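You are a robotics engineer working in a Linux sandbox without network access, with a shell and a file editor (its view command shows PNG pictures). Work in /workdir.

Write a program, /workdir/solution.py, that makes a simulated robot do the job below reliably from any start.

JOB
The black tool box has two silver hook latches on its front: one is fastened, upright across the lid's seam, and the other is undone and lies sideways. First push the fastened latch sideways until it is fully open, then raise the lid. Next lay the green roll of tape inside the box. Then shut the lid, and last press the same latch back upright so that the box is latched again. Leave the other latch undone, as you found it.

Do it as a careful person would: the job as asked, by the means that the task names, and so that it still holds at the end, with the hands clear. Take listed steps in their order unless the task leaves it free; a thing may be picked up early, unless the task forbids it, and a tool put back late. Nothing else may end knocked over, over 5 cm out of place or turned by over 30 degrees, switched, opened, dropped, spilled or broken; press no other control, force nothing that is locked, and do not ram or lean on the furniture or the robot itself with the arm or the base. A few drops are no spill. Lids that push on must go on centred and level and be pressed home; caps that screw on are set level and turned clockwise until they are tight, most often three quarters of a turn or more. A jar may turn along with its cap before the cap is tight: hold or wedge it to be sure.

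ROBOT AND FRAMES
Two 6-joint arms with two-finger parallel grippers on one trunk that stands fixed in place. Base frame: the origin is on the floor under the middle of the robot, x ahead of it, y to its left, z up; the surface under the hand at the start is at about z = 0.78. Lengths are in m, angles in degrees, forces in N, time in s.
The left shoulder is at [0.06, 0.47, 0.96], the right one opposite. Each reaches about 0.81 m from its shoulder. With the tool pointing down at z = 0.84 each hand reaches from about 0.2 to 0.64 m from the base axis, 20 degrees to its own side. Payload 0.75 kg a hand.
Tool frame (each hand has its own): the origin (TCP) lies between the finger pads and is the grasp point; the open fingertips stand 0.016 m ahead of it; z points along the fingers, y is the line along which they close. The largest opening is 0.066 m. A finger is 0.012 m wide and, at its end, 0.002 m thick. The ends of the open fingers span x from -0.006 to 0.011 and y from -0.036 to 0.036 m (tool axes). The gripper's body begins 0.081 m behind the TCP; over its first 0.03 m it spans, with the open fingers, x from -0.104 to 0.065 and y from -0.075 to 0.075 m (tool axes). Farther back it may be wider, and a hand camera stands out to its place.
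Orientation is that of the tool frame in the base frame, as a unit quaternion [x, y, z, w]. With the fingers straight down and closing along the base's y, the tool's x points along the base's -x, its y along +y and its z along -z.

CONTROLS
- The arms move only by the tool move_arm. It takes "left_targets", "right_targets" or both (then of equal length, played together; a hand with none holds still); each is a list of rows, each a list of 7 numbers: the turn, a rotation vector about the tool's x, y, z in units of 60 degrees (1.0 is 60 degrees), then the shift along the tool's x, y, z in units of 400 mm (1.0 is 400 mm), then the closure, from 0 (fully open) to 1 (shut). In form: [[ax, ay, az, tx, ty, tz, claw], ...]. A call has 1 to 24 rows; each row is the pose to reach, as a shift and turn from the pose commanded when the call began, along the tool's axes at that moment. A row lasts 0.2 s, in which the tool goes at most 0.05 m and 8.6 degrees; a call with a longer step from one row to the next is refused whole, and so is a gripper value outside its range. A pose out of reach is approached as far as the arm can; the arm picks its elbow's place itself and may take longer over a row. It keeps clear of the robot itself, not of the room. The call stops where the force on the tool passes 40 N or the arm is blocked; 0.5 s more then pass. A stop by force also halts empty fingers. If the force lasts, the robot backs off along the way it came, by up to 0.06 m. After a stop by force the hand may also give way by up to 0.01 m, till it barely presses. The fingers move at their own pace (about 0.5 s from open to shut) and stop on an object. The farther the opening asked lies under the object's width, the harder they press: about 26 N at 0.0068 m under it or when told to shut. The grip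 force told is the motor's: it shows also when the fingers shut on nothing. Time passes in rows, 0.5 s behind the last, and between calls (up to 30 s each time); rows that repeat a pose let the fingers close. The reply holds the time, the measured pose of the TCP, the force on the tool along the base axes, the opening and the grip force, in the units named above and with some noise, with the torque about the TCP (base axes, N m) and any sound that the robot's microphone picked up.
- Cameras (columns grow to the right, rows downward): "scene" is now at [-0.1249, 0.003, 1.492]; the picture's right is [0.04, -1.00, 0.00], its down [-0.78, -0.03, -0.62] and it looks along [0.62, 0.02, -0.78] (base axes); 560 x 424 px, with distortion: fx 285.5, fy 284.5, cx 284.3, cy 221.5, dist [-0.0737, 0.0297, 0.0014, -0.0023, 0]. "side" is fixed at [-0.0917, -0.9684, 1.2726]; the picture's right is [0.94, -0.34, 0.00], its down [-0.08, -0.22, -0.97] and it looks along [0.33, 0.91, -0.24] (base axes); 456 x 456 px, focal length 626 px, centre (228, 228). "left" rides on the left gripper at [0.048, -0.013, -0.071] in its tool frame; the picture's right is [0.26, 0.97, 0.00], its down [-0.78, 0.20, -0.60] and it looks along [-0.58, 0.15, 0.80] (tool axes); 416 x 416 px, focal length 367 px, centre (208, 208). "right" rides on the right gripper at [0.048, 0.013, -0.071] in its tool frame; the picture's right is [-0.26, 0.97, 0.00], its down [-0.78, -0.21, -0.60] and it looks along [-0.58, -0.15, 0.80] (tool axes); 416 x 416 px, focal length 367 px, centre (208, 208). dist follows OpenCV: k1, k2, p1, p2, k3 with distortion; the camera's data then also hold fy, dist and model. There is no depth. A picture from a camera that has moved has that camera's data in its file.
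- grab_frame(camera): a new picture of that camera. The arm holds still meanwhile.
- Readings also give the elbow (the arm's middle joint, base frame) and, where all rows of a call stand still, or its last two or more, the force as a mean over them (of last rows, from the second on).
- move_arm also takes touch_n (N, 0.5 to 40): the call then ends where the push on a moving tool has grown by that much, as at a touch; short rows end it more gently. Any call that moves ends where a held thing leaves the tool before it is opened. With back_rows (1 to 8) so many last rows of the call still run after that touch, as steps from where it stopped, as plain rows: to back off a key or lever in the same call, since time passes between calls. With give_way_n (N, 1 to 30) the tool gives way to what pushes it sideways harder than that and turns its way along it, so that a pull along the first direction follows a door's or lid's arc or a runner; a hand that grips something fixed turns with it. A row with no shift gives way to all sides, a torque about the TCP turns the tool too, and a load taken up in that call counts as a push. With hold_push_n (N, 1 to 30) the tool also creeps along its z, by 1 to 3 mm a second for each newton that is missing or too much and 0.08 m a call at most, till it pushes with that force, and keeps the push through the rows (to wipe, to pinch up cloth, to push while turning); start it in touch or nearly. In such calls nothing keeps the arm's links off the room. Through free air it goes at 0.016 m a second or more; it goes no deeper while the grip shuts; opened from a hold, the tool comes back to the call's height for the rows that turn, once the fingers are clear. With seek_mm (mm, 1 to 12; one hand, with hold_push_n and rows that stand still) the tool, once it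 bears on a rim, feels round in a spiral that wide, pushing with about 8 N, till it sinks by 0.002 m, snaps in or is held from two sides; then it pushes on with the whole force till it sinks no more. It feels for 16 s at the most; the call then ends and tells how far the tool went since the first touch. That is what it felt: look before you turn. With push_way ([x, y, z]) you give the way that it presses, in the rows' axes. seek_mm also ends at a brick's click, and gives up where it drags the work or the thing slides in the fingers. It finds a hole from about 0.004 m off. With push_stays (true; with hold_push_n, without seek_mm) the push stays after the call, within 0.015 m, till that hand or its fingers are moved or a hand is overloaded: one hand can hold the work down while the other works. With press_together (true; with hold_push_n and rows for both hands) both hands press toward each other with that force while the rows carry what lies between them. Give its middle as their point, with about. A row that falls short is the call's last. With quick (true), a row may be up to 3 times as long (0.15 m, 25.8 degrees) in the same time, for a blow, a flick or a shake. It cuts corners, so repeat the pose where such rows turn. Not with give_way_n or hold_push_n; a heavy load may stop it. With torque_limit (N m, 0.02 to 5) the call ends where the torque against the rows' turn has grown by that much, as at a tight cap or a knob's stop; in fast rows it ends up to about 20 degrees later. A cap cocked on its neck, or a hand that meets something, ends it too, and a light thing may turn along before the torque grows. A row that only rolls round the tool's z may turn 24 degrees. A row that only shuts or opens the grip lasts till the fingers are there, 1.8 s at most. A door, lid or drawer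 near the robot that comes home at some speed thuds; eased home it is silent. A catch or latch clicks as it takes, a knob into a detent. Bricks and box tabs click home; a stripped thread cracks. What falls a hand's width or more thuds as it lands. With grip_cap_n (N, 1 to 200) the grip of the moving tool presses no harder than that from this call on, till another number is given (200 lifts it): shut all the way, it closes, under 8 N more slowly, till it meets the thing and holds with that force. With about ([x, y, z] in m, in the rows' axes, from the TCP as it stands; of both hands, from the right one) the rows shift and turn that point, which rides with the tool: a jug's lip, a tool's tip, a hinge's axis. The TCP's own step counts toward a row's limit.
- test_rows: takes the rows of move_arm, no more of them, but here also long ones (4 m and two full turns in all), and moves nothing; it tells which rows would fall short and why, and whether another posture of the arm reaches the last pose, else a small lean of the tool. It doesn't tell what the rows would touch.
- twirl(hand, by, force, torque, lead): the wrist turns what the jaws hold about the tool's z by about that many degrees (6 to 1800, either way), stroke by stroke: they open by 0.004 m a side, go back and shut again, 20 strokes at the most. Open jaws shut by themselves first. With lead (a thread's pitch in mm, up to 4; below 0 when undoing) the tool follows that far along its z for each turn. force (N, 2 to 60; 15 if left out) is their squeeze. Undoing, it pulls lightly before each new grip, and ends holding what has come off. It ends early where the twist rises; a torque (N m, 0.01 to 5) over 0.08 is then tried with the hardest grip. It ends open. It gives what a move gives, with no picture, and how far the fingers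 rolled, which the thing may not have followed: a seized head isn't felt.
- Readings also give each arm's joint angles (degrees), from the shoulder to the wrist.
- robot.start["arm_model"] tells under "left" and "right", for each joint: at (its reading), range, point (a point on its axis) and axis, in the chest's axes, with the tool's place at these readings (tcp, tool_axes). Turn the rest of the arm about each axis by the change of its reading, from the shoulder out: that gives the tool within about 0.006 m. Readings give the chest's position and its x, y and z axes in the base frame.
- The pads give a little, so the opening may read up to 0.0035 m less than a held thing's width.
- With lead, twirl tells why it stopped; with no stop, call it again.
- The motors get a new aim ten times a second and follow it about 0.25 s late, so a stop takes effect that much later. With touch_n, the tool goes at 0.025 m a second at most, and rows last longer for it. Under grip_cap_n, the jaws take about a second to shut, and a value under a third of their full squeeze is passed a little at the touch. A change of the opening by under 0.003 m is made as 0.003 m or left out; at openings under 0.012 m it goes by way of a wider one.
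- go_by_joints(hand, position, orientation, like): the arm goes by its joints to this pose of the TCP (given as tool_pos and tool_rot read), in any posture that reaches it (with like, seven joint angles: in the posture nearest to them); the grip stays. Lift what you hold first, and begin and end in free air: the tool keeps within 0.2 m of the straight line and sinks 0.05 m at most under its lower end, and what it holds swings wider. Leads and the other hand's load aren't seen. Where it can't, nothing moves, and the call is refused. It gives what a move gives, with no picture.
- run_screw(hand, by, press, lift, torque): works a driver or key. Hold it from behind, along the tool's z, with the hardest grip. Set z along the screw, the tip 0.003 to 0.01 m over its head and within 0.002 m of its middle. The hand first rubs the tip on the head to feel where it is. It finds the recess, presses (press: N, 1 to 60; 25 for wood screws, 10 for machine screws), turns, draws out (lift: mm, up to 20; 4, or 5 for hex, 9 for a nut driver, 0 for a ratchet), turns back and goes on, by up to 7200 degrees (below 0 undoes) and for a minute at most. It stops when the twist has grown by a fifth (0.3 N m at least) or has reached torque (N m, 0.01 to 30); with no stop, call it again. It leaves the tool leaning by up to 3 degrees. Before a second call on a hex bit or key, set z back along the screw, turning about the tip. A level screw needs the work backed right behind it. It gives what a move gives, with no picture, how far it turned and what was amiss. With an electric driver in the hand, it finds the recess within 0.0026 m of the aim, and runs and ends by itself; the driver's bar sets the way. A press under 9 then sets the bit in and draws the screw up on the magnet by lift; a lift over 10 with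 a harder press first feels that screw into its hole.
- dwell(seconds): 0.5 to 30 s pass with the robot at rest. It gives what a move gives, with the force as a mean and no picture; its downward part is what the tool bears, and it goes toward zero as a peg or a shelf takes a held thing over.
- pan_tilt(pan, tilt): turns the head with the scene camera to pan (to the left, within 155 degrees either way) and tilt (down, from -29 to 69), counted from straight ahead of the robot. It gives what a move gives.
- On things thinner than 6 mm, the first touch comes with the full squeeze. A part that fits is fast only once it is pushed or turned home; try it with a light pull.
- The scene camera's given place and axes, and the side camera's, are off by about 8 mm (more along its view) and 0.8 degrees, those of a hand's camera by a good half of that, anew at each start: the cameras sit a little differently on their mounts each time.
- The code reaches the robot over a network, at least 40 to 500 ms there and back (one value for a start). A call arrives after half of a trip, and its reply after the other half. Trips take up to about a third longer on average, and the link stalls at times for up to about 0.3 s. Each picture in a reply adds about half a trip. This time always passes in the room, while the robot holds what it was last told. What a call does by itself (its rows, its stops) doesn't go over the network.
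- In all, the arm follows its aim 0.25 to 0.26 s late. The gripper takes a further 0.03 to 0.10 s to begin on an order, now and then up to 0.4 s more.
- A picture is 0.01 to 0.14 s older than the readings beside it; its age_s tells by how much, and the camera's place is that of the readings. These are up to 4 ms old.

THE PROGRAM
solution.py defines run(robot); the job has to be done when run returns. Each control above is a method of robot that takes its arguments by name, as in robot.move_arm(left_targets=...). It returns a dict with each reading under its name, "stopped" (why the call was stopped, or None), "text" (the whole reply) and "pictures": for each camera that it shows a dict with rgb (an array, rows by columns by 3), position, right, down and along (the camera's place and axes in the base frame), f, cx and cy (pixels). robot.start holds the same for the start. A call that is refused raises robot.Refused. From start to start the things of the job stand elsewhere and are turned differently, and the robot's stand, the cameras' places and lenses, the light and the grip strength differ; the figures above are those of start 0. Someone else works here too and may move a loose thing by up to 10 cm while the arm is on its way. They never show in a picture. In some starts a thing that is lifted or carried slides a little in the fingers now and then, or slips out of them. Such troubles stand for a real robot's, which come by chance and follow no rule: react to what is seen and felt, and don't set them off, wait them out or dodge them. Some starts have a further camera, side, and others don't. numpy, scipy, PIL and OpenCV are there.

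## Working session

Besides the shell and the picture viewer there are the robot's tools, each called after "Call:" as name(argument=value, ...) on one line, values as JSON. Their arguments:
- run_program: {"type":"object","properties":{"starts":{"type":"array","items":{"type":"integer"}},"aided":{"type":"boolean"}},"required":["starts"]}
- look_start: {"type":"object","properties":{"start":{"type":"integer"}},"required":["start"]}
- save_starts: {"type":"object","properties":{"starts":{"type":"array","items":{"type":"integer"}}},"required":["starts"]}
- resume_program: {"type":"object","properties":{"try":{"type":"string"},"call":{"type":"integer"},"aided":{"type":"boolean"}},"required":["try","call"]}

Start 0 reads:
time: 0.0
left_tool_pos: [0.3081, 0.1748, 1.1192]
left_tool_rot: [0.0, 1.0, 0.003, -0.003]
left_wrist_force: [0.2, 1.1, -0.2]
left_wrist_torque: [-0.08, -0.02, -0.03]
left_grip_width: 0.0659
left_grasp_force: 0.1
left_joint angles: [49.9, 7.0, 0.0, 69.9, 0.0, 103.7, 49.9]
left_elbow: [0.121, 0.3969, 1.251]
right_tool_pos: [0.2845, -0.0581, 1.1177]
right_tool_rot: [-0.001, 1.0, -0.006, -0.003]
right_wrist_force: [-1.0, -0.8, -2.0]
right_wrist_torque: [0.08, -0.02, 0.01]
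right_grip_width: 0.0659
right_grasp_force: 0.1
right_joint angles: [61.4, 29.4, 0.0, 36.0, 0.0, 115.4, 61.3]
right_elbow: [0.1549, -0.295, 1.1919]
chest position: [-0.0, -0.0, 0.9601]
chest axes: [[1.0, 0.0, 0.0], [0.0, 1.0, 0.0], [0.0, 0.0, 1.0]]
head pan, tilt: [2.1, 51.5]
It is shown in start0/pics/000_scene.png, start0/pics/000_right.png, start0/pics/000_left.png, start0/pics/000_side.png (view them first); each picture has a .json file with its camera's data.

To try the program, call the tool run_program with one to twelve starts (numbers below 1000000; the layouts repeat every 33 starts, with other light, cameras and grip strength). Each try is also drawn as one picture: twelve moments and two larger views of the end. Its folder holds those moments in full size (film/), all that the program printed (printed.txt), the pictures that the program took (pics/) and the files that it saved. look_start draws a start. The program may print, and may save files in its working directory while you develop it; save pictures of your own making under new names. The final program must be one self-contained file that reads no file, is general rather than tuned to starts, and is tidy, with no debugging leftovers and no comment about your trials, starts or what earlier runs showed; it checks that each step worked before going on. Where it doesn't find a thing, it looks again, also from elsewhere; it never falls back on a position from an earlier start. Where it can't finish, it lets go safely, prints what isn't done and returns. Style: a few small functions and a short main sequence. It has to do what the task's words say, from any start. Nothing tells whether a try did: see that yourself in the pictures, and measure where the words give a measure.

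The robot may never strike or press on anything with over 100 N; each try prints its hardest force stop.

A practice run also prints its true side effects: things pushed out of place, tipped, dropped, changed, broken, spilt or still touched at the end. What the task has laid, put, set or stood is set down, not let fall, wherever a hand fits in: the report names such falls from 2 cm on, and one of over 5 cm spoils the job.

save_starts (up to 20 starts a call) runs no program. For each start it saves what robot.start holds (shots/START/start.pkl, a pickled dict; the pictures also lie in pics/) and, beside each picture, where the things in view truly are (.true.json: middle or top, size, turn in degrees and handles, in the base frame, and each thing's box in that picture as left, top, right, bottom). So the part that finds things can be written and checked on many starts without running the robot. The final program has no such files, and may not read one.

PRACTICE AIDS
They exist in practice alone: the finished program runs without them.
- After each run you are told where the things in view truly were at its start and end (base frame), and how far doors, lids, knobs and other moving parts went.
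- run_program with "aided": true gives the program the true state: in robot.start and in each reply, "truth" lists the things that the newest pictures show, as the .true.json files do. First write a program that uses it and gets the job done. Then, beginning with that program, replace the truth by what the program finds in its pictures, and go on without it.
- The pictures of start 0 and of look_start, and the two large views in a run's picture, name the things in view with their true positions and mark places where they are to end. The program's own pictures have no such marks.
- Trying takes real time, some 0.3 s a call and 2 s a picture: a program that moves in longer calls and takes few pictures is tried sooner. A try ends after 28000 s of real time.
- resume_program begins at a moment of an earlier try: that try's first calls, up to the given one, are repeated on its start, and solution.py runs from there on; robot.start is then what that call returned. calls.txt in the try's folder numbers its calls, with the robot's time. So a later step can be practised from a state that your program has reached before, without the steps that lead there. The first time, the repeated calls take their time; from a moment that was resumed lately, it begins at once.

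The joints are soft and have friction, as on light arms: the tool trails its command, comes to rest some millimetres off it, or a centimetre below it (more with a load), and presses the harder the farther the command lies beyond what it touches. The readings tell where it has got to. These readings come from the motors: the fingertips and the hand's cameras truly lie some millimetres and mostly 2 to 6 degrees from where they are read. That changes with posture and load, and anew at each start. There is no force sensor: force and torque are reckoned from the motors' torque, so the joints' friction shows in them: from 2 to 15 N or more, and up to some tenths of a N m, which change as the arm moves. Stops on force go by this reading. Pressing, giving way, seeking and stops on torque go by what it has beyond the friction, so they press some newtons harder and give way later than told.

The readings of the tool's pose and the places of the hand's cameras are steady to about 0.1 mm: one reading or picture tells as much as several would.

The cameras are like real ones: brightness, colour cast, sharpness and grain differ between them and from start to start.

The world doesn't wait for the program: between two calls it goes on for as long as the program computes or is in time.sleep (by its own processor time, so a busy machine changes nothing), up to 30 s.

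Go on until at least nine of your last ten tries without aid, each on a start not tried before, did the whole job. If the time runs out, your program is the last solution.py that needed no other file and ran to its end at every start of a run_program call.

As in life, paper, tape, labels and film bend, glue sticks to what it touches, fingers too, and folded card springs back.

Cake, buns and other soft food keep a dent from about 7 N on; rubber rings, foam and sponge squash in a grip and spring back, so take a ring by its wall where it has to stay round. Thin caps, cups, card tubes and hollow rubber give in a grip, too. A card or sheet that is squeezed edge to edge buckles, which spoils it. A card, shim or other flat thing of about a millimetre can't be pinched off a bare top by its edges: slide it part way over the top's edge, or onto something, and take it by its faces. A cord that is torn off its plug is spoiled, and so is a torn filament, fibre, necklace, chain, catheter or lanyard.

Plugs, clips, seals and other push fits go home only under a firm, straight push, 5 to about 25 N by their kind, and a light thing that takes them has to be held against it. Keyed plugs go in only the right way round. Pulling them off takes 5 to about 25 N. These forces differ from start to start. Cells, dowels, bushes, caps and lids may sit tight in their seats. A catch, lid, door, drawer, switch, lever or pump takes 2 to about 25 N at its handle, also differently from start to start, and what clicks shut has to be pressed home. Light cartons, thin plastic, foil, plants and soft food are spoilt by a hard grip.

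```bash
cd /workdir; ls -laR . | head -50; cat start0/pics/*.json
```

```text
.:
total 16
drwxr-xr-x  4 agent agent 4096 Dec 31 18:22 .
drwxr-xr-x 22 root  root  4096 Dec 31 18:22 ..
drwxr-xr-x  2 agent agent 4096 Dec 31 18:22 pics
drwxr-xr-x  3 agent agent 4096 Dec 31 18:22 start0

./pics:
total 8
drwxr-xr-x 2 agent agent 4096 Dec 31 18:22 .
drwxr-xr-x 4 agent agent 4096 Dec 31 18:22 ..

./start0:
total 12
drwxr-xr-x 3 agent agent 4096 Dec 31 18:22 .
drwxr-xr-x 4 agent agent 4096 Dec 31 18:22 ..
drwxr-xr-x 2 agent agent 4096 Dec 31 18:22 pics

./start0/pics:
total 1228
drwxr-xr-x 2 agent agent   4096 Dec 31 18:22 .
drwxr-xr-x 3 agent agent   4096 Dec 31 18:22 ..
-rw-r--r-- 1 agent agent    197 Jan  1  1970 000_left.json
-rw-r--r-- 1 agent agent 280317 Jan  1  1970 000_left.png
-rw-r--r-- 1 agent agent    194 Jan  1  1970 000_right.json
-rw-r--r-- 1 agent agent 289531 Jan  1  1970 000_right.png
-rw-r--r-- 1 agent agent    276 Jan  1  1970 000_scene.json
-rw-r--r-- 1 agent agent 359931 Jan  1  1970 000_scene.png
-rw-r--r-- 1 agent agent    200 Jan  1  1970 000_side.json
-rw-r--r-- 1 agent agent 298418 Jan  1  1970 000_side.png
{"position": [0.2607, 0.1616, 1.1897], "right": [-0.2552, 0.9668, 0.0104], "down": [0.7794, 0.1993, 0.594], "along": [0.5722, 0.1597, -0.8044], "f": 366.6, "cx": 208.0, "cy": 208.0, "age_s": 0.037}{"position": [0.237, -0.045, 1.1882], "right": [0.2548, 0.967, -0.0109], "down": [0.7792, -0.1986, 0.5946], "along": [0.5727, -0.16, -0.804], "f": 366.6, "cx": 208.0, "cy": 208.0, "age_s": 0.02}{"position": [-0.1249, 0.003, 1.492], "right": [0.0364, -0.9993, 0.0], "down": [-0.7818, -0.0285, -0.6229], "along": [0.6224, 0.0227, -0.7823], "f": 285.5, "cx": 284.3, "cy": 221.5, "fy": 284.5, "dist": [-0.0737, 0.0297, 0.0014, -0.0023, 0], "model": "radial", "age_s":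 0.047}{"position": [-0.0917, -0.9684, 1.2726], "right": [0.9403, -0.3405, 0.0], "down": [-0.0811, -0.2238, -0.9712], "along": [0.3307, 0.9132, -0.2381], "f": 626.4, "cx": 228.0, "cy": 228.0, "age_s": 0.095}
```

View /workdir/start0/pics/000_scene.png

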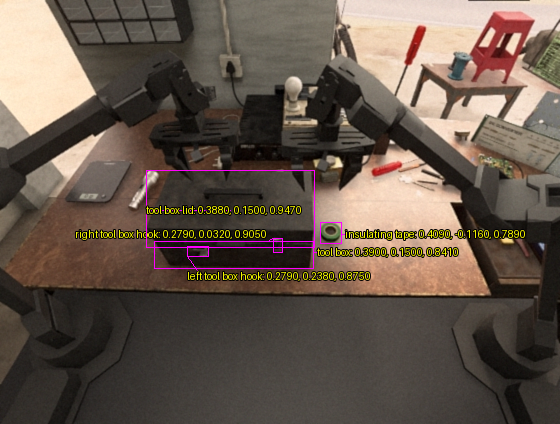

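View /workdir/start0/pics/000_right.png

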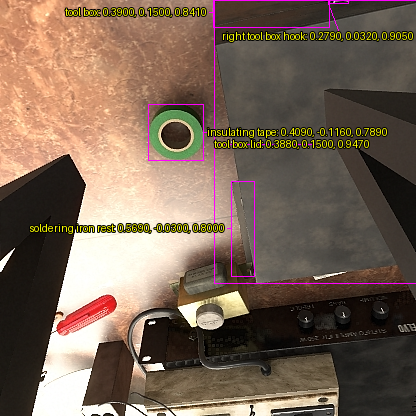

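View /workdir/start0/pics/000_left.png

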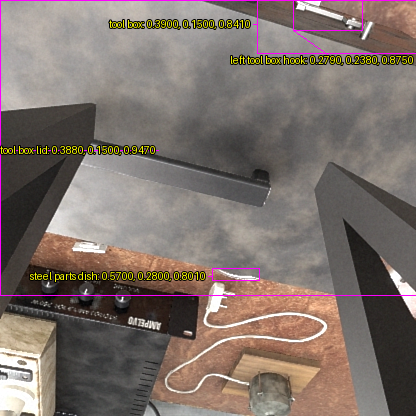

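View /workdir/start0/pics/000_side.png

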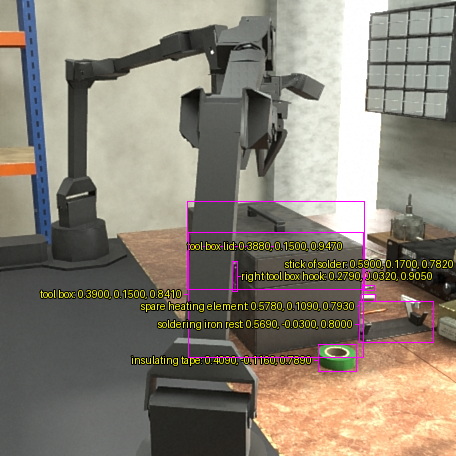

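Call:
save_starts(starts=[0,1,2,3,4,5,6,7,8,9,10,11,12,13,14,15,16,17,18,19])

```text
shots/0: start.pkl, pics/000_scene.true.json, pics/000_right.true.json, pics/000_left.true.json, pics/000_side.true.json
shots/1: start.pkl, pics/000_scene.true.json, pics/000_right.true.json, pics/000_left.true.json, pics/000_side.true.json
shots/2: start.pkl, pics/000_scene.true.json, pics/000_right.true.json, pics/000_left.true.json, pics/000_side.true.json
shots/3: start.pkl, pics/000_scene.true.json, pics/000_right.true.json, pics/000_left.true.json, pics/000_side.true.json
shots/4: start.pkl, pics/000_scene.true.json, pics/000_right.true.json, pics/000_left.true.json, pics/000_side.true.json
shots/5: start.pkl, pics/000_scene.true.json, pics/000_right.true.json, pics/000_left.true.json, pics/000_side.true.json
shots/6: start.pkl, pics/000_scene.true.json, pics/000_right.true.json, pics/000_left.true.json, pics/000_side.true.json
shots/7: start.pkl, pics/000_scene.true.json, pics/000_right.true.json, pics/000_left.true.json, pics/000_side.true.json
shots/8: start.pkl, pics/000_scene.true.json, pics/000_right.true.json, pics/000_left.true.json, pics/000_side.true.json
shots/9: start.pkl, pics/000_scene.true.json, pics/000_right.true.json, pics/000_left.true.json, pics/000_side.true.json
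shots/10: start.pkl, pics/000_scene.true.json, pics/000_right.true.json, pics/000_left.true.json, pics/000_side.true.json
shots/11: start.pkl, pics/000_scene.true.json, pics/000_right.true.json, pics/000_left.true.json, pics/000_side.true.json
shots/12: start.pkl, pics/000_scene.true.json, pics/000_right.true.json, pics/000_left.true.json, pics/000_side.true.json
shots/13: start.pkl, pics/000_scene.true.json, pics/000_right.true.json, pics/000_left.true.json, pics/000_side.true.json
shots/14: start.pkl, pics/000_scene.true.json, pics/000_right.true.json, pics/000_left.true.json, pics/000_side.true.json
shots/15: start.pkl, pics/000_scene.true.json, pics/000_right.true.json, pics/000_left.true.json, pics/000_side.true.json
shots/16: start.pkl, pics/000_scene.true.json, pics/000_right.true.json, pics/000_left.true.json, pics/000_side.true.json
shots/17: start.pkl, pics/000_scene.true.json, pics/000_right.true.json, pics/000_left.true.json, pics/000_side.true.json
shots/18: start.pkl, pics/000_scene.true.json, pics/000_right.true.json, pics/000_left.true.json, pics/000_side.true.json
shots/19: start.pkl, pics/000_scene.true.json, pics/000_right.true.json, pics/000_left.true.json, pics/000_side.true.json
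```

```bash
cd /workdir; ls -R shots/0; for f in shots/0/pics/*.true.json; do echo $f; cat $f; echo; done; python3 -c "
import pickle
d=pickle.load(open('shots/0/start.pkl','rb'))
for k,v in d.items():
    if k=='pictures':
        for c,p in v.items(): print(c,{a:(b if a!='rgb' else b.shape) for a,b in p.items()})
    else: print(k,':',v)
"; nproc; free -g; python3 -V; pip list 2>/dev/null
```

```text
shots/0:
pics
start.pkl

shots/0/pics:
000_left.json
000_left.png
000_left.true.json
000_right.json
000_right.png
000_right.true.json
000_scene.json
000_scene.png
000_scene.true.json
000_side.json
000_side.png
000_side.true.json
shots/0/pics/000_left.true.json
{"time_s": 0.0, "things": [{"name": "right tool box hook", "centre": [0.279, 0.032, 0.905], "moves": "turns", "axis": [1.0, 0.0, 0.0], "pivot": [0.282, 0.038, 0.881], "now": 0.0, "shut_open": [0.0, 90.0]}, {"name": "tool box lid", "centre": [0.388, 0.15, 0.947], "moves": "turns", "axis": [0.0, 1.0, 0.0], "pivot": [0.496, 0.15, 0.904], "now": -0.0, "shut_open": [0.0, 105.0], "box": [0, 0, 416, 295]}, {"name": "insulating tape", "centre": [0.409, -0.116, 0.789], "size": [0.062, 0.062, 0.019], "yaw": -10.0, "tilt": 0, "foot_top_z": [0.78, 0.799]}, {"name": "left tool box hook", "centre": [0.279, 0.238, 0.875], "moves": "turns", "axis": [1.0, 0.0, 0.0], "pivot": [0.282, 0.262, 0.881], "now": 90.0, "shut_open": [0.0, 90.0], "box": [293, 0, 362, 30]}, {"name": "tool box", "centre": [0.39, 0.15, 0.841], "size": [0.4, 0.208, 0.123], "yaw": -90.0, "tilt": 0, "foot_top_z": [0.78, 0.903], "box": [257, 0, 416, 53]}, {"name": "spare heating element", "centre": [0.578, 0.109, 0.793], "size": [0.036, 0.036, 0.093], "yaw": 60.0, "tilt": 97, "foot_top_z": [0.766, 0.82]}, {"name": "steel parts dish", "centre": [0.57, 0.28, 0.801], "size":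 [0.15, 0.146, 0.042], "yaw": -90.0, "tilt": 0, "foot_top_z": [0.78, 0.822], "box": [212, 268, 259, 280]}, {"name": "stick of solder", "centre": [0.59, 0.17, 0.782], "size": [0.008, 0.16, 0.005], "yaw": -84.0, "tilt": 0, "foot_top_z": [0.78, 0.785]}, {"name": "soldering iron rest", "centre": [0.569, -0.03, 0.8], "size": [0.07, 0.15, 0.039], "yaw": -90.0, "tilt": 0, "foot_top_z": [0.78, 0.819]}]}
shots/0/pics/000_right.true.json
{"time_s": 0.0, "things": [{"name": "right tool box hook", "centre": [0.279, 0.032, 0.905], "moves": "turns", "axis": [1.0, 0.0, 0.0], "pivot": [0.282, 0.038, 0.881], "now": 0.0, "shut_open": [0.0, 90.0], "box": [328, 0, 348, 3]}, {"name": "tool box lid", "centre": [0.388, 0.15, 0.947], "moves": "turns", "axis": [0.0, 1.0, 0.0], "pivot": [0.496, 0.15, 0.904], "now": -0.0, "shut_open": [0.0, 105.0], "box": [214, 0, 416, 283]}, {"name": "insulating tape", "centre": [0.409, -0.116, 0.789], "size": [0.062, 0.062, 0.019], "yaw": -10.0, "tilt": 0, "foot_top_z": [0.78, 0.799], "box": [148, 104, 203, 160]}, {"name": "left tool box hook", "centre": [0.279, 0.238, 0.875], "moves": "turns", "axis": [1.0, 0.0, 0.0], "pivot": [0.282, 0.262, 0.881], "now": 90.0, "shut_open": [0.0, 90.0]}, {"name": "tool box", "centre": [0.39, 0.15, 0.841], "size": [0.4, 0.208, 0.123], "yaw": -90.0, "tilt": 0, "foot_top_z": [0.78, 0.903], "box": [213, 0, 329, 27]}, {"name": "spare heating element", "centre": [0.578, 0.109, 0.793], "size": [0.036, 0.036, 0.093], "yaw": 60.0, "tilt": 97, "foot_top_z": [0.766, 0.82]}, {"name": "steel parts dish", "centre": [0.57, 0.28, 0.801], "size": [0.15, 0.146, 0.042], "yaw": -90.0, "tilt": 0, "foot_top_z": [0.78, 0.822]}, {"name": "stick of solder", "centre": [0.59, 0.17, 0.782], "size": [0.008, 0.16, 0.005], "yaw": -84.0, "tilt": 0, "foot_top_z":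 [0.78, 0.785]}, {"name": "soldering iron rest", "centre": [0.569, -0.03, 0.8], "size": [0.07, 0.15, 0.039], "yaw": -90.0, "tilt": 0, "foot_top_z": [0.78, 0.819], "box": [231, 181, 254, 276]}]}
shots/0/pics/000_scene.true.json
{"time_s": 0.0, "things": [{"name": "right tool box hook", "centre": [0.279, 0.032, 0.905], "moves": "turns", "axis": [1.0, 0.0, 0.0], "pivot": [0.282, 0.038, 0.881], "now": 0.0, "shut_open": [0.0, 90.0], "box": [273, 238, 282, 252]}, {"name": "tool box lid", "centre": [0.388, 0.15, 0.947], "moves": "turns", "axis": [0.0, 1.0, 0.0], "pivot": [0.496, 0.15, 0.904], "now": -0.0, "shut_open": [0.0, 105.0], "box": [146, 170, 314, 247]}, {"name": "insulating tape", "centre": [0.409, -0.116, 0.789], "size": [0.062, 0.062, 0.019], "yaw": -10.0, "tilt": 0, "foot_top_z": [0.78, 0.799], "box": [320, 222, 341, 243]}, {"name": "left tool box hook", "centre": [0.279, 0.238, 0.875], "moves": "turns", "axis": [1.0, 0.0, 0.0], "pivot": [0.282, 0.262, 0.881], "now": 90.0, "shut_open": [0.0, 90.0], "box": [187, 246, 208, 256]}, {"name": "tool box", "centre": [0.39, 0.15, 0.841], "size": [0.4, 0.208, 0.123], "yaw": -90.0, "tilt": 0, "foot_top_z": [0.78, 0.903], "box": [154, 241, 313, 268]}, {"name": "spare heating element", "centre": [0.578, 0.109, 0.793], "size": [0.036, 0.036, 0.093], "yaw": 60.0, "tilt": 97, "foot_top_z": [0.766, 0.82]}, {"name": "steel parts dish", "centre": [0.57, 0.28, 0.801], "size": [0.15, 0.146, 0.042], "yaw": -90.0, "tilt": 0, "foot_top_z": [0.78, 0.822]}, {"name": "stick of solder", "centre": [0.59, 0.17, 0.782], "size": [0.008, 0.16, 0.005], "yaw": -84.0, "tilt": 0, "foot_top_z": [0.78, 0.785]}, {"name": "soldering iron rest", "centre": [0.569, -0.03, 0.8], "size": [0.07, 0.15, 0.039], "yaw": -90.0, "tilt": 0, "foot_top_z": [0.78, 0.819]}]}
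shots/0/pics/000_side.true.json
{"time_s": 0.0, "things": [{"name": "right tool box hook", "centre": [0.279, 0.032, 0.905], "moves": "turns", "axis": [1.0, 0.0, 0.0], "pivot": [0.282, 0.038, 0.881], "now": 0.0, "shut_open": [0.0, 90.0], "box": [232, 261, 237, 291]}, {"name": "tool box lid", "centre": [0.388, 0.15, 0.947], "moves": "turns", "axis": [0.0, 1.0, 0.0], "pivot": [0.496, 0.15, 0.904], "now": -0.0, "shut_open": [0.0, 105.0], "box": [187, 201, 364, 289]}, {"name": "insulating tape", "centre": [0.409, -0.116, 0.789], "size": [0.062, 0.062, 0.019], "yaw": -10.0, "tilt": 0, "foot_top_z": [0.78, 0.799], "box": [318, 344, 356, 371]}, {"name": "left tool box hook", "centre": [0.279, 0.238, 0.875], "moves": "turns", "axis": [1.0, 0.0, 0.0], "pivot": [0.282, 0.262, 0.881], "now": 90.0, "shut_open": [0.0, 90.0]}, {"name": "tool box", "centre": [0.39, 0.15, 0.841], "size": [0.4, 0.208, 0.123], "yaw": -90.0, "tilt": 0, "foot_top_z": [0.78, 0.903], "box": [188, 232, 363, 357]}, {"name": "spare heating element", "centre": [0.578, 0.109, 0.793], "size": [0.036, 0.036, 0.093], "yaw": 60.0, "tilt": 97, "foot_top_z": [0.766, 0.82], "box": [361, 294, 375, 301]}, {"name": "steel parts dish", "centre": [0.57, 0.28, 0.801], "size": [0.15, 0.146, 0.042], "yaw": -90.0, "tilt": 0, "foot_top_z": [0.78, 0.822]}, {"name": "stick of solder", "centre": [0.59, 0.17, 0.782], "size": [0.008, 0.16, 0.005], "yaw": -84.0, "tilt": 0, "foot_top_z": [0.78, 0.785], "box": [362, 285, 374, 290]}, {"name": "soldering iron rest", "centre": [0.569, -0.03, 0.8], "size": [0.07, 0.15, 0.039], "yaw": -90.0, "tilt": 0, "foot_top_z": [0.78, 0.819], "box": [359, 301, 433, 342]}]}
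stopped : None
text : time: 0.0
left_tool_pos: [0.3081, 0.1748, 1.1192]
left_tool_rot: [0.0, 1.0, 0.003, -0.003]
left_wrist_force: [0.2, 1.1, -0.2]
left_wrist_torque: [-0.08, -0.02, -0.03]
left_grip_width: 0.0659
left_grasp_force: 0.1
left_joint angles: [49.9, 7.0, 0.0, 69.9, 0.0, 103.7, 49.9]
left_elbow: [0.121, 0.3969, 1.251]
right_tool_pos: [0.2845, -0.0581, 1.1177]
right_tool_rot: [-0.001, 1.0, -0.006, -0.003]
right_wrist_force: [-1.0, -0.8, -2.0]
right_wrist_torque: [0.08, -0.02, 0.01]
right_grip_width: 0.0659
right_grasp_force: 0.1
right_joint angles: [61.4, 29.4, 0.0, 36.0, 0.0, 115.4, 61.3]
right_elbow: [0.1549, -0.295, 1.1919]
chest position: [-0.0, -0.0, 0.9601]
chest axes: [[1.0, 0.0, 0.0], [0.0, 1.0, 0.0], [0.0, 0.0, 1.0]]
head pan, tilt: [2.1, 51.5]
time : 0.0
left_tool_pos : [0.3081, 0.1748, 1.1192]
left_tool_rot : [0.0, 1.0, 0.003, -0.003]
left_wrist_force : [0.2, 1.1, -0.2]
left_wrist_torque : [-0.08, -0.02, -0.03]
left_grip_width : 0.0659
left_grasp_force : 0.1
left_joint angles : [49.9, 7.0, 0.0, 69.9, 0.0, 103.7, 49.9]
left_elbow : [0.121, 0.3969, 1.251]
right_tool_pos : [0.2845, -0.0581, 1.1177]
right_tool_rot : [-0.001, 1.0, -0.006, -0.003]
right_wrist_force : [-1.0, -0.8, -2.0]
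right_wrist_torque : [0.08, -0.02, 0.01]
right_grip_width : 0.0659
right_grasp_force : 0.1
right_joint angles : [61.4, 29.4, 0.0, 36.0, 0.0, 115.4, 61.3]
right_elbow : [0.1549, -0.295, 1.1919]
chest position : [-0.0, -0.0, 0.9601]
chest axes : [[1.0, 0.0, 0.0], [0.0, 1.0, 0.0], [0.0, 0.0, 1.0]]
head pan, tilt : [2.1, 51.5]
scene {'position': array([-0.1249,  0.003 ,  1.492 ]), 'right': array([ 0.0364, -0.9993,  0.    ]), 'down': array([-0.7818, -0.0285, -0.6229]), 'along': array([ 0.6224,  0.0227, -0.7823]), 'f': 285.5, 'cx': 284.3, 'cy': 221.5, 'fy': 284.5, 'dist': array([-0.0737,  0.0297,  0.0014, -0.0023,  0.    ]), 'model': 'radial', 'age_s': 0.047, 'rgb': (424, 560, 3)}
right {'position': array([ 0.237 , -0.045 ,  1.1882]), 'right': array([ 0.2548,  0.967 , -0.0109]), 'down': array([ 0.7792, -0.1986,  0.5946]), 'along': array([ 0.5727, -0.16  , -0.804 ]), 'f': 366.6, 'cx': 208.0, 'cy': 208.0, 'age_s': 0.02, 'rgb': (416, 416, 3)}
left {'position': array([0.2607, 0.1616, 1.1897]), 'right': array([-0.2552,  0.9668,  0.0104]), 'down': array([0.7794, 0.1993, 0.594 ]), 'along': array([ 0.5722,  0.1597, -0.8044]), 'f': 366.6, 'cx': 208.0, 'cy': 208.0, 'age_s': 0.037, 'rgb': (416, 416, 3)}
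side {'position': array([-0.0917, -0.9684,  1.2726]), 'right': array([ 0.9403, -0.3405,  0.    ]), 'down': array([-0.0811, -0.2238, -0.9712]), 'along': array([ 0.3307,  0.9132, -0.2381]), 'f': 626.4, 'cx': 228.0, 'cy': 228.0, 'age_s': 0.095, 'rgb': (456, 456, 3)}
arm_model : {'left': {'at': [49.94, 6.97, 0.0, 69.9, 0.02, 103.72, 49.88], 'range': [[-175.0, 175.0], [-104.0, 70.0], [0.0, 0.0], [2.0, 178.0], [-175.0, 175.0], [-105.0, 126.0], [-175.0, 175.0]], 'point': [[0.06, 0.47, -0.048], [0.06, 0.47, 0.0], [0.06, 0.47, 0.0], [0.1215, 0.3969, 0.2906], [0.2468, 0.2478, 0.336], [0.3095, 0.1733, 0.3587], [0.3088, 0.1741, 0.254]], 'axis': [[0.0, 0.0, -1.0], [0.7654, 0.6436, 0.0], [0.0, 0.0, 0.0], [0.7654, 0.6436, 0.0], [-0.6267, 0.7454, -0.2272], [0.7655, 0.6435, -0.0004], [0.0069, -0.0076, 0.9999]], 'slides': [False, False, False, False, False, False, False], 'tcp': [0.3082, 0.1748, 0.159], 'tool_axes': [[-1.0, 0.0004, 0.0061], [0.0004, 1.0, 0.0076], [-0.0061, 0.0076, -1.0]]}, 'right': {'at': [61.41, 29.37, 0.0, 35.95, 0.02, 115.44, 61.27], 'range': [[-175.0, 175.0], [-104.0, 70.0], [0.0, 0.0], [2.0, 178.0], [-175.0, 175.0], [-105.0, 126.0], [-175.0, 175.0]], 'point': [[0.06, -0.47, -0.0481], [0.06, -0.47, 0.0], [0.06, -0.47, 0.0], [0.1552, -0.2952, 0.2322], [0.2422, -0.1357, 0.3158], [0.2857, -0.0559, 0.3575], [0.285, -0.0571, 0.2528]], 'axis': [[0.0, 0.0, 1.0], [-0.8781, 0.4785, 0.0], [0.0, 0.0, 0.0], [-0.8781, 0.4785, 0.0], [0.4348, 0.7979, 0.4175], [-0.8781, 0.4784, 0.0003], [-0.0066, -0.0116, -0.9999]], 'slides': [False, False, False, False, False, False, False], 'tcp': [0.2844, -0.0582, 0.1578], 'tool_axes': [[-1.0, -0.0018, 0.0059], [-0.0019, 0.9999, -0.0116], [-0.0058, -0.0116, -0.9999]]}}
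2
               total        used        free      shared  buff/cache   available
Mem:               3           0           3           0           0           3
Swap:              0           0           0
Python 3.13.15
```

Call:
save_starts(starts=[20,21,22,23,24,25,26,27,28,29,30,31,32,33,34,35,36,37,38,39])

```text
shots/20: start.pkl, pics/000_scene.true.json, pics/000_right.true.json, pics/000_left.true.json, pics/000_side.true.json
shots/21: start.pkl, pics/000_scene.true.json, pics/000_right.true.json, pics/000_left.true.json, pics/000_side.true.json
shots/22: start.pkl, pics/000_scene.true.json, pics/000_right.true.json, pics/000_left.true.json, pics/000_side.true.json
shots/23: start.pkl, pics/000_scene.true.json, pics/000_right.true.json, pics/000_left.true.json, pics/000_side.true.json
shots/24: start.pkl, pics/000_scene.true.json, pics/000_right.true.json, pics/000_left.true.json, pics/000_side.true.json
shots/25: start.pkl, pics/000_scene.true.json, pics/000_right.true.json, pics/000_left.true.json, pics/000_side.true.json
shots/26: start.pkl, pics/000_scene.true.json, pics/000_right.true.json, pics/000_left.true.json, pics/000_side.true.json
shots/27: start.pkl, pics/000_scene.true.json, pics/000_right.true.json, pics/000_left.true.json, pics/000_side.true.json
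shots/28: start.pkl, pics/000_scene.true.json, pics/000_right.true.json, pics/000_left.true.json, pics/000_side.true.json
shots/29: start.pkl, pics/000_scene.true.json, pics/000_right.true.json, pics/000_left.true.json, pics/000_side.true.json
shots/30: start.pkl, pics/000_scene.true.json, pics/000_right.true.json, pics/000_left.true.json, pics/000_side.true.json
shots/31: start.pkl, pics/000_scene.true.json, pics/000_right.true.json, pics/000_left.true.json, pics/000_side.true.json
shots/32: start.pkl, pics/000_scene.true.json, pics/000_right.true.json, pics/000_left.true.json, pics/000_side.true.json
shots/33: start.pkl, pics/000_scene.true.json, pics/000_right.true.json, pics/000_left.true.json, pics/000_side.true.json
shots/34: start.pkl, pics/000_scene.true.json, pics/000_right.true.json, pics/000_left.true.json, pics/000_side.true.json
shots/35: start.pkl, pics/000_scene.true.json, pics/000_right.true.json, pics/000_left.true.json, pics/000_side.true.json
shots/36: start.pkl, pics/000_scene.true.json, pics/000_right.true.json, pics/000_left.true.json, pics/000_side.true.json
shots/37: start.pkl, pics/000_scene.true.json, pics/000_right.true.json, pics/000_left.true.json, pics/000_side.true.json
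shots/38: start.pkl, pics/000_scene.true.json, pics/000_right.true.json, pics/000_left.true.json, pics/000_side.true.json
shots/39: start.pkl, pics/000_scene.true.json, pics/000_right.true.json, pics/000_left.true.json, pics/000_side.true.json
```

```bash
cd /workdir; cat > summ.py <<'E'
import json,pickle,glob,os
for s in sorted(int(x) for x in os.listdir('shots')):
    d=pickle.load(open(f'shots/{s}/start.pkl','rb'))
    T={}
    for f in glob.glob(f'shots/{s}/pics/*.true.json'):
        for t in json.load(open(f))['things']: T[t['name']]=t
    b=T['tool box'];t=T.get('insulating tape');l=T['tool box lid']
    print(s,'box',b['centre'],b['size'],b['yaw'],'tape',t and (t['centre'],t['size']),'L',T['left tool box hook']['now'],T['left tool box hook']['pivot'],T['left tool box hook']['axis'],'R',T['right tool box hook']['now'],T['right tool box hook']['pivot'],l['pivot'],l['shut_open'],list(d['pictures']),d['head pan, tilt'],d['chest position'])
E
python3 summ.py
```

```text
0 box [0.39, 0.15, 0.841] [0.4, 0.208, 0.123] -90.0 tape ([0.409, -0.116, 0.789], [0.062, 0.062, 0.019]) L 90.0 [0.282, 0.262, 0.881] [1.0, 0.0, 0.0] R 0.0 [0.282, 0.038, 0.881] [0.496, 0.15, 0.904] [0.0, 105.0] ['scene', 'right', 'left', 'side'] [2.1, 51.5] [-0.0, -0.0, 0.9601]
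1 box [0.39, 0.1, 0.841] [0.4, 0.208, 0.123] -90.0 tape ([0.293, -0.311, 0.789], [0.062, 0.062, 0.019]) L 90.0 [0.282, 0.212, 0.881] [1.0, 0.0, 0.0] R 0.0 [0.282, -0.012, 0.881] [0.496, 0.1, 0.904] [0.0, 105.0] ['scene', 'right', 'left', 'side'] [10.8, 47.0] [-0.0001, -0.0, 0.9599]
2 box [0.39, 0.15, 0.841] [0.4, 0.208, 0.123] -90.0 tape ([0.331, -0.115, 0.789], [0.062, 0.062, 0.019]) L 90.0 [0.282, 0.262, 0.881] [1.0, 0.0, 0.0] R 0.0 [0.282, 0.038, 0.881] [0.496, 0.15, 0.904] [0.0, 105.0] ['scene', 'right', 'left', 'side'] [5.3, 50.8] [-0.0001, 0.0001, 0.96]
3 box [0.334, 0.165, 0.841] [0.4, 0.208, 0.123] -99.0 tape ([0.283, -0.157, 0.789], [0.062, 0.062, 0.019]) L 90.0 [0.245, 0.292, 0.881] [0.99, -0.16, 0.0] R 0.0 [0.21, 0.071, 0.881] [0.439, 0.148, 0.904] [0.0, 105.0] ['scene', 'right', 'left', 'side'] [2.2, 57.6] [0.0001, 0.0001, 0.9599]
4 box [0.39, 0.15, 0.841] [0.4, 0.208, 0.123] -90.0 tape ([0.263, -0.229, 0.789], [0.062, 0.062, 0.019]) L 90.0 [0.282, 0.262, 0.881] [1.0, 0.0, 0.0] R 0.0 [0.282, 0.038, 0.881] [0.496, 0.15, 0.904] [0.0, 105.0] ['scene', 'right', 'left', 'side'] [-2.0, 55.5] [-0.0001, 0.0, 0.96]
5 box [0.314, 0.116, 0.841] [0.4, 0.208, 0.123] -86.0 tape ([0.363, -0.242, 0.789], [0.062, 0.062, 0.019]) L 90.0 [0.198, 0.22, 0.881] [1.0, 0.07, 0.0] R 0.0 [0.214, -0.003, 0.881] [0.42, 0.124, 0.904] [0.0, 105.0] ['scene', 'right', 'left', 'side'] [12.5, 48.8] [-0.0002, 0.0, 0.96]
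6 box [0.39, 0.1, 0.841] [0.4, 0.208, 0.123] -90.0 tape ([0.306, -0.148, 0.789], [0.062, 0.062, 0.019]) L 90.0 [0.282, 0.212, 0.881] [1.0, 0.0, 0.0] R 0.0 [0.282, -0.012, 0.881] [0.496, 0.1, 0.904] [0.0, 105.0] ['scene', 'right', 'left', 'side'] [-2.2, 53.8] [-0.0, -0.0, 0.96]
7 box [0.39, 0.15, 0.841] [0.4, 0.208, 0.123] -90.0 tape ([0.364, -0.265, 0.789], [0.062, 0.062, 0.019]) L 90.0 [0.282, 0.262, 0.881] [1.0, 0.0, 0.0] R 0.0 [0.282, 0.038, 0.881] [0.496, 0.15, 0.904] [0.0, 105.0] ['scene', 'right', 'left', 'side'] [15.7, 57.8] [0.0, 0.0001, 0.96]
8 box [0.342, 0.208, 0.841] [0.4, 0.208, 0.123] -85.0 tape ([0.279, -0.27, 0.789], [0.062, 0.062, 0.019]) L 90.0 [0.224, 0.31, 0.881] [1.0, 0.09, 0.0] R 0.0 [0.245, 0.087, 0.881] [0.448, 0.218, 0.904] [0.0, 105.0] ['scene', 'right', 'left', 'side'] [12.1, 43.5] [-0.0, -0.0, 0.96]
9 box [0.39, 0.15, 0.841] [0.4, 0.208, 0.123] -90.0 tape ([0.388, -0.162, 0.789], [0.062, 0.062, 0.019]) L 90.0 [0.282, 0.262, 0.881] [1.0, 0.0, 0.0] R 0.0 [0.282, 0.038, 0.881] [0.496, 0.15, 0.904] [0.0, 105.0] ['scene', 'right', 'left', 'side'] [14.8, 54.8] [-0.0, 0.0, 0.9601]
10 box [0.44, 0.15, 0.841] [0.4, 0.208, 0.123] -90.0 tape ([0.469, -0.216, 0.789], [0.062, 0.062, 0.019]) L 90.0 [0.332, 0.262, 0.881] [1.0, 0.0, 0.0] R 0.0 [0.332, 0.038, 0.881] [0.546, 0.15, 0.904] [0.0, 105.0] ['scene', 'right', 'left', 'side'] [16.6, 41.7] [0.0001, 0.0001, 0.9599]
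11 box [0.39, 0.15, 0.841] [0.4, 0.208, 0.123] -90.0 tape ([0.302, -0.137, 0.789], [0.062, 0.062, 0.019]) L 90.0 [0.282, 0.262, 0.881] [1.0, 0.0, 0.0] R 0.0 [0.282, 0.038, 0.881] [0.496, 0.15, 0.904] [0.0, 105.0] ['scene', 'right', 'left', 'side'] [25.6, 59.8] [0.0001, -0.0001, 0.9602]
12 box [0.348, 0.137, 0.841] [0.4, 0.208, 0.123] -91.0 tape ([0.265, -0.307, 0.789], [0.062, 0.062, 0.019]) L 90.0 [0.242, 0.25, 0.881] [1.0, -0.01, 0.0] R 0.0 [0.238, 0.027, 0.881] [0.454, 0.136, 0.904] [0.0, 105.0] ['scene', 'right', 'left', 'side'] [-4.3, 54.0] [-0.0001, 0.0002, 0.9602]
13 box [0.387, 0.221, 0.841] [0.4, 0.208, 0.123] -97.0 tape ([0.459, -0.141, 0.789], [0.062, 0.062, 0.019]) L 90.0 [0.293, 0.345, 0.881] [0.99, -0.12, 0.0] R 0.0 [0.266, 0.123, 0.881] [0.492, 0.208, 0.904] [0.0, 105.0] ['scene', 'right', 'left', 'side'] [16.2, 41.6] [0.0002, 0.0, 0.96]
14 box [0.39, 0.15, 0.841] [0.4, 0.208, 0.123] -90.0 tape ([0.306, -0.137, 0.789], [0.062, 0.062, 0.019]) L 90.0 [0.282, 0.262, 0.881] [1.0, 0.0, 0.0] R 0.0 [0.282, 0.038, 0.881] [0.496, 0.15, 0.904] [0.0, 105.0] ['scene', 'right', 'left', 'side'] [11.0, 50.8] [-0.0002, 0.0001, 0.9601]
15 box [0.353, 0.13, 0.841] [0.4, 0.208, 0.123] -88.0 tape ([0.474, -0.167, 0.789], [0.062, 0.062, 0.019]) L 90.0 [0.242, 0.239, 0.881] [1.0, 0.03, 0.0] R 0.0 [0.249, 0.015, 0.881] [0.459, 0.133, 0.904] [0.0, 105.0] ['scene', 'right', 'left', 'side'] [4.7, 51.0] [0.0001, -0.0002, 0.9599]
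16 box [0.39, 0.15, 0.841] [0.4, 0.208, 0.123] -90.0 tape ([0.4, -0.124, 0.789], [0.062, 0.062, 0.019]) L 90.0 [0.282, 0.262, 0.881] [1.0, 0.0, 0.0] R 0.0 [0.282, 0.038, 0.881] [0.496, 0.15, 0.904] [0.0, 105.0] ['scene', 'right', 'left', 'side'] [23.0, 43.8] [0.0001, 0.0, 0.96]
17 box [0.335, 0.138, 0.841] [0.4, 0.208, 0.123] -83.0 tape ([0.282, -0.212, 0.789], [0.062, 0.062, 0.019]) L 90.0 [0.215, 0.237, 0.881] [0.99, 0.11, 0.0] R 0.0 [0.24, 0.014, 0.881] [0.44, 0.15, 0.904] [0.0, 105.0] ['scene', 'right', 'left', 'side'] [11.9, 55.7] [-0.0001, 0.0001, 0.9601]
18 box [0.375, 0.063, 0.841] [0.4, 0.208, 0.123] -90.0 tape ([0.41, -0.29, 0.789], [0.062, 0.062, 0.019]) L 90.0 [0.267, 0.175, 0.881] [1.0, 0.0, 0.0] R 0.0 [0.267, -0.049, 0.881] [0.481, 0.063, 0.904] [0.0, 105.0] ['scene', 'right', 'left', 'side'] [-10.3, 41.7] [-0.0, 0.0, 0.96]
19 box [0.345, 0.06, 0.841] [0.4, 0.208, 0.123] -98.0 tape ([0.377, -0.223, 0.789], [0.062, 0.062, 0.019]) L 90.0 [0.254, 0.186, 0.881] [0.99, -0.14, 0.0] R 0.0 [0.222, -0.035, 0.881] [0.45, 0.045, 0.904] [0.0, 105.0] ['scene', 'right', 'left', 'side'] [18.6, 55.8] [0.0001, -0.0002, 0.9601]
20 box [0.39, 0.1, 0.841] [0.4, 0.208, 0.123] -90.0 tape ([0.284, -0.278, 0.789], [0.062, 0.062, 0.019]) L 90.0 [0.282, 0.212, 0.881] [1.0, 0.0, 0.0] R 0.0 [0.282, -0.012, 0.881] [0.496, 0.1, 0.904] [0.0, 105.0] ['scene', 'right', 'left', 'side'] [-1.6, 54.3] [0.0001, -0.0, 0.96]
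21 box [0.327, 0.156, 0.841] [0.4, 0.208, 0.123] -92.0 tape ([0.455, -0.256, 0.789], [0.062, 0.062, 0.019]) L 90.0 [0.223, 0.271, 0.881] [1.0, -0.03, 0.0] R 0.0 [0.216, 0.047, 0.881] [0.433, 0.153, 0.904] [0.0, 105.0] ['scene', 'right', 'left', 'side'] [13.5, 45.1] [-0.0001, -0.0001, 0.96]
22 box [0.339, 0.224, 0.841] [0.4, 0.208, 0.123] -85.0 tape ([0.255, -0.066, 0.789], [0.062, 0.062, 0.019]) L 90.0 [0.222, 0.327, 0.881] [1.0, 0.08, 0.0] R 0.0 [0.241, 0.103, 0.881] [0.445, 0.233, 0.904] [0.0, 105.0] ['scene', 'right', 'left', 'side'] [10.4, 51.3] [0.0001, 0.0001, 0.96]
23 box [0.39, 0.1, 0.841] [0.4, 0.208, 0.123] -90.0 tape ([0.363, -0.25, 0.789], [0.062, 0.062, 0.019]) L 90.0 [0.282, 0.212, 0.881] [1.0, 0.0, 0.0] R 0.0 [0.282, -0.012, 0.881] [0.496, 0.1, 0.904] [0.0, 105.0] ['scene', 'right', 'left', 'side'] [-6.8, 41.2] [0.0002, 0.0, 0.96]
24 box [0.39, 0.15, 0.841] [0.4, 0.208, 0.123] -90.0 tape ([0.351, -0.177, 0.789], [0.062, 0.062, 0.019]) L 90.0 [0.282, 0.262, 0.881] [1.0, 0.0, 0.0] R 0.0 [0.282, 0.038, 0.881] [0.496, 0.15, 0.904] [0.0, 105.0] ['scene', 'right', 'left', 'side'] [2.4, 47.5] [0.0, -0.0002, 0.96]
25 box [0.37, 0.143, 0.841] [0.4, 0.208, 0.123] -75.0 tape ([0.413, -0.298, 0.789], [0.062, 0.062, 0.019]) L 90.0 [0.237, 0.224, 0.881] [0.97, 0.25, 0.0] R 0.0 [0.293, 0.008, 0.881] [0.473, 0.17, 0.904] [0.0, 105.0] ['scene', 'right', 'left', 'side'] [14.3, 42.4] [-0.0, -0.0, 0.9598]
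26 box [0.44, 0.15, 0.841] [0.4, 0.208, 0.123] -90.0 tape ([0.423, -0.126, 0.789], [0.062, 0.062, 0.019]) L 90.0 [0.332, 0.262, 0.881] [1.0, 0.0, 0.0] R 0.0 [0.332, 0.038, 0.881] [0.546, 0.15, 0.904] [0.0, 105.0] ['scene', 'right', 'left', 'side'] [10.6, 51.6] [-0.0001, 0.0002, 0.96]
27 box [0.36, 0.129, 0.841] [0.4, 0.208, 0.123] -92.0 tape ([0.254, -0.239, 0.789], [0.062, 0.062, 0.019]) L 90.0 [0.256, 0.244, 0.881] [1.0, -0.03, 0.0] R 0.0 [0.248, 0.021, 0.881] [0.466, 0.125, 0.904] [0.0, 105.0] ['scene', 'right', 'left', 'side'] [7.7, 43.5] [0.0001, 0.0, 0.96]
28 box [0.375, 0.141, 0.841] [0.4, 0.208, 0.123] -80.0 tape ([0.468, -0.243, 0.789], [0.062, 0.062, 0.019]) L 90.0 [0.249, 0.232, 0.881] [0.98, 0.18, 0.0] R 0.0 [0.288, 0.012, 0.881] [0.479, 0.159, 0.904] [0.0, 105.0] ['scene', 'right', 'left', 'side'] [7.5, 49.5] [0.0001, 0.0001, 0.9601]
29 box [0.346, 0.106, 0.841] [0.4, 0.208, 0.123] -94.0 tape ([0.499, -0.183, 0.789], [0.062, 0.062, 0.019]) L 90.0 [0.245, 0.225, 0.881] [1.0, -0.06, 0.0] R 0.0 [0.231, 0.001, 0.881] [0.452, 0.099, 0.904] [0.0, 105.0] ['scene', 'right', 'left', 'side'] [19.4, 54.2] [-0.0, -0.0, 0.9601]
30 box [0.39, 0.15, 0.841] [0.4, 0.208, 0.123] -90.0 tape ([0.265, -0.217, 0.789], [0.062, 0.062, 0.019]) L 90.0 [0.282, 0.262, 0.881] [1.0, 0.0, 0.0] R 0.0 [0.282, 0.038, 0.881] [0.496, 0.15, 0.904] [0.0, 105.0] ['scene', 'right', 'left', 'side'] [7.9, 47.7] [0.0002, -0.0, 0.96]
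31 box [0.39, 0.15, 0.841] [0.4, 0.208, 0.123] -90.0 tape ([0.299, -0.203, 0.789], [0.062, 0.062, 0.019]) L 90.0 [0.282, 0.262, 0.881] [1.0, 0.0, 0.0] R 0.0 [0.282, 0.038, 0.881] [0.496, 0.15, 0.904] [0.0, 105.0] ['scene', 'right', 'left', 'side'] [15.9, 55.9] [0.0002, 0.0001, 0.96]
32 box [0.32, 0.186, 0.841] [0.4, 0.208, 0.123] -83.0 tape ([0.343, -0.085, 0.789], [0.062, 0.062, 0.019]) L 90.0 [0.199, 0.283, 0.881] [0.99, 0.13, 0.0] R 0.0 [0.227, 0.061, 0.881] [0.425, 0.199, 0.904] [0.0, 105.0] ['scene', 'right', 'left', 'side'] [14.6, 57.9] [-0.0001, 0.0, 0.9599]
33 box [0.39, 0.15, 0.841] [0.4, 0.208, 0.123] -90.0 tape ([0.409, -0.116, 0.789], [0.062, 0.062, 0.019]) L 90.0 [0.282, 0.262, 0.881] [1.0, 0.0, 0.0] R 0.0 [0.282, 0.038, 0.881] [0.496, 0.15, 0.904] [0.0, 105.0] ['scene', 'right', 'left', 'side'] [13.6, 42.4] [0.0, -0.0, 0.96]
34 box [0.39, 0.1, 0.841] [0.4, 0.208, 0.123] -90.0 tape ([0.293, -0.311, 0.789], [0.062, 0.062, 0.019]) L 90.0 [0.282, 0.212, 0.881] [1.0, 0.0, 0.0] R 0.0 [0.282, -0.012, 0.881] [0.496, 0.1, 0.904] [0.0, 105.0] ['scene', 'right', 'left', 'side'] [2.5, 48.3] [0.0001, -0.0002, 0.96]
35 box [0.39, 0.15, 0.841] [0.4, 0.208, 0.123] -90.0 tape ([0.331, -0.115, 0.789], [0.062, 0.062, 0.019]) L 90.0 [0.282, 0.262, 0.881] [1.0, 0.0, 0.0] R 0.0 [0.282, 0.038, 0.881] [0.496, 0.15, 0.904] [0.0, 105.0] ['scene', 'right', 'left', 'side'] [-0.8, 49.5] [-0.0, 0.0001, 0.96]
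36 box [0.334, 0.165, 0.841] [0.4, 0.208, 0.123] -99.0 tape ([0.283, -0.157, 0.789], [0.062, 0.062, 0.019]) L 90.0 [0.245, 0.293, 0.881] [0.99, -0.16, 0.0] R 0.0 [0.21, 0.071, 0.881] [0.439, 0.148, 0.904] [0.0, 105.0] ['scene', 'right', 'left', 'side'] [21.5, 54.1] [-0.0001, -0.0001, 0.9602]
37 box [0.39, 0.15, 0.841] [0.4, 0.208, 0.123] -90.0 tape ([0.263, -0.229, 0.789], [0.062, 0.062, 0.019]) L 90.0 [0.282, 0.262, 0.881] [1.0, 0.0, 0.0] R 0.0 [0.282, 0.038, 0.881] [0.496, 0.15, 0.904] [0.0, 105.0] ['scene', 'right', 'left', 'side'] [1.9, 51.8] [0.0001, -0.0001, 0.9602]
38 box [0.314, 0.116, 0.841] [0.4, 0.208, 0.123] -86.0 tape ([0.363, -0.242, 0.789], [0.062, 0.062, 0.019]) L 90.0 [0.198, 0.22, 0.881] [1.0, 0.07, 0.0] R 0.0 [0.214, -0.003, 0.881] [0.42, 0.123, 0.904] [0.0, 105.0] ['scene', 'right', 'left', 'side'] [8.7, 57.9] [0.0001, 0.0001, 0.9602]
39 box [0.39, 0.1, 0.841] [0.4, 0.208, 0.123] -90.0 tape ([0.306, -0.148, 0.789], [0.062, 0.062, 0.019]) L 90.0 [0.282, 0.212, 0.881] [1.0, 0.0, 0.0] R 0.0 [0.282, -0.012, 0.881] [0.496, 0.1, 0.904] [0.0, 105.0] ['scene', 'right', 'left', 'side'] [15.3, 54.3] [0.0, -0.0001, 0.9601]
```

```bash
cd /workdir; cat > mont.py <<'E'
import sys
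from PIL import Image, ImageDraw
def mont(files,out,cols,scale=1.0,crop=None,labels=None):
    ims=[Image.open(f).convert('RGB') if isinstance(f,str) else Image.fromarray(f) for f in files]
    if crop: ims=[i.crop(crop) for i in ims]
    ims=[i.resize((int(i.width*scale),int(i.height*scale)),Image.LANCZOS if scale<1 else Image.BICUBIC) for i in ims]
    w=max(i.width for i in ims);h=max(i.height for i in ims)
    rows=(len(ims)+cols-1)//cols
    M=Image.new('RGB',(w*cols,h*rows))
    for k,i in enumerate(ims):
        M.paste(i,(k%cols*w,k//cols*h))
        if labels: ImageDraw.Draw(M).text((k%cols*w+3,k//cols*h+3),str(labels[k]),fill=(255,255,0))
    M.save(out)
E
mkdir -p v; python3 -c "
from mont import *
mont([f'shots/{s}/pics/000_scene.png' for s in range(12)],'v/a.png',3,1.0,labels=range(12))
mont([f'shots/0/pics/000_scene.png'],'v/b.png',1,4.0,crop=(120,140,380,300))
"
```

```text
(no output)
```

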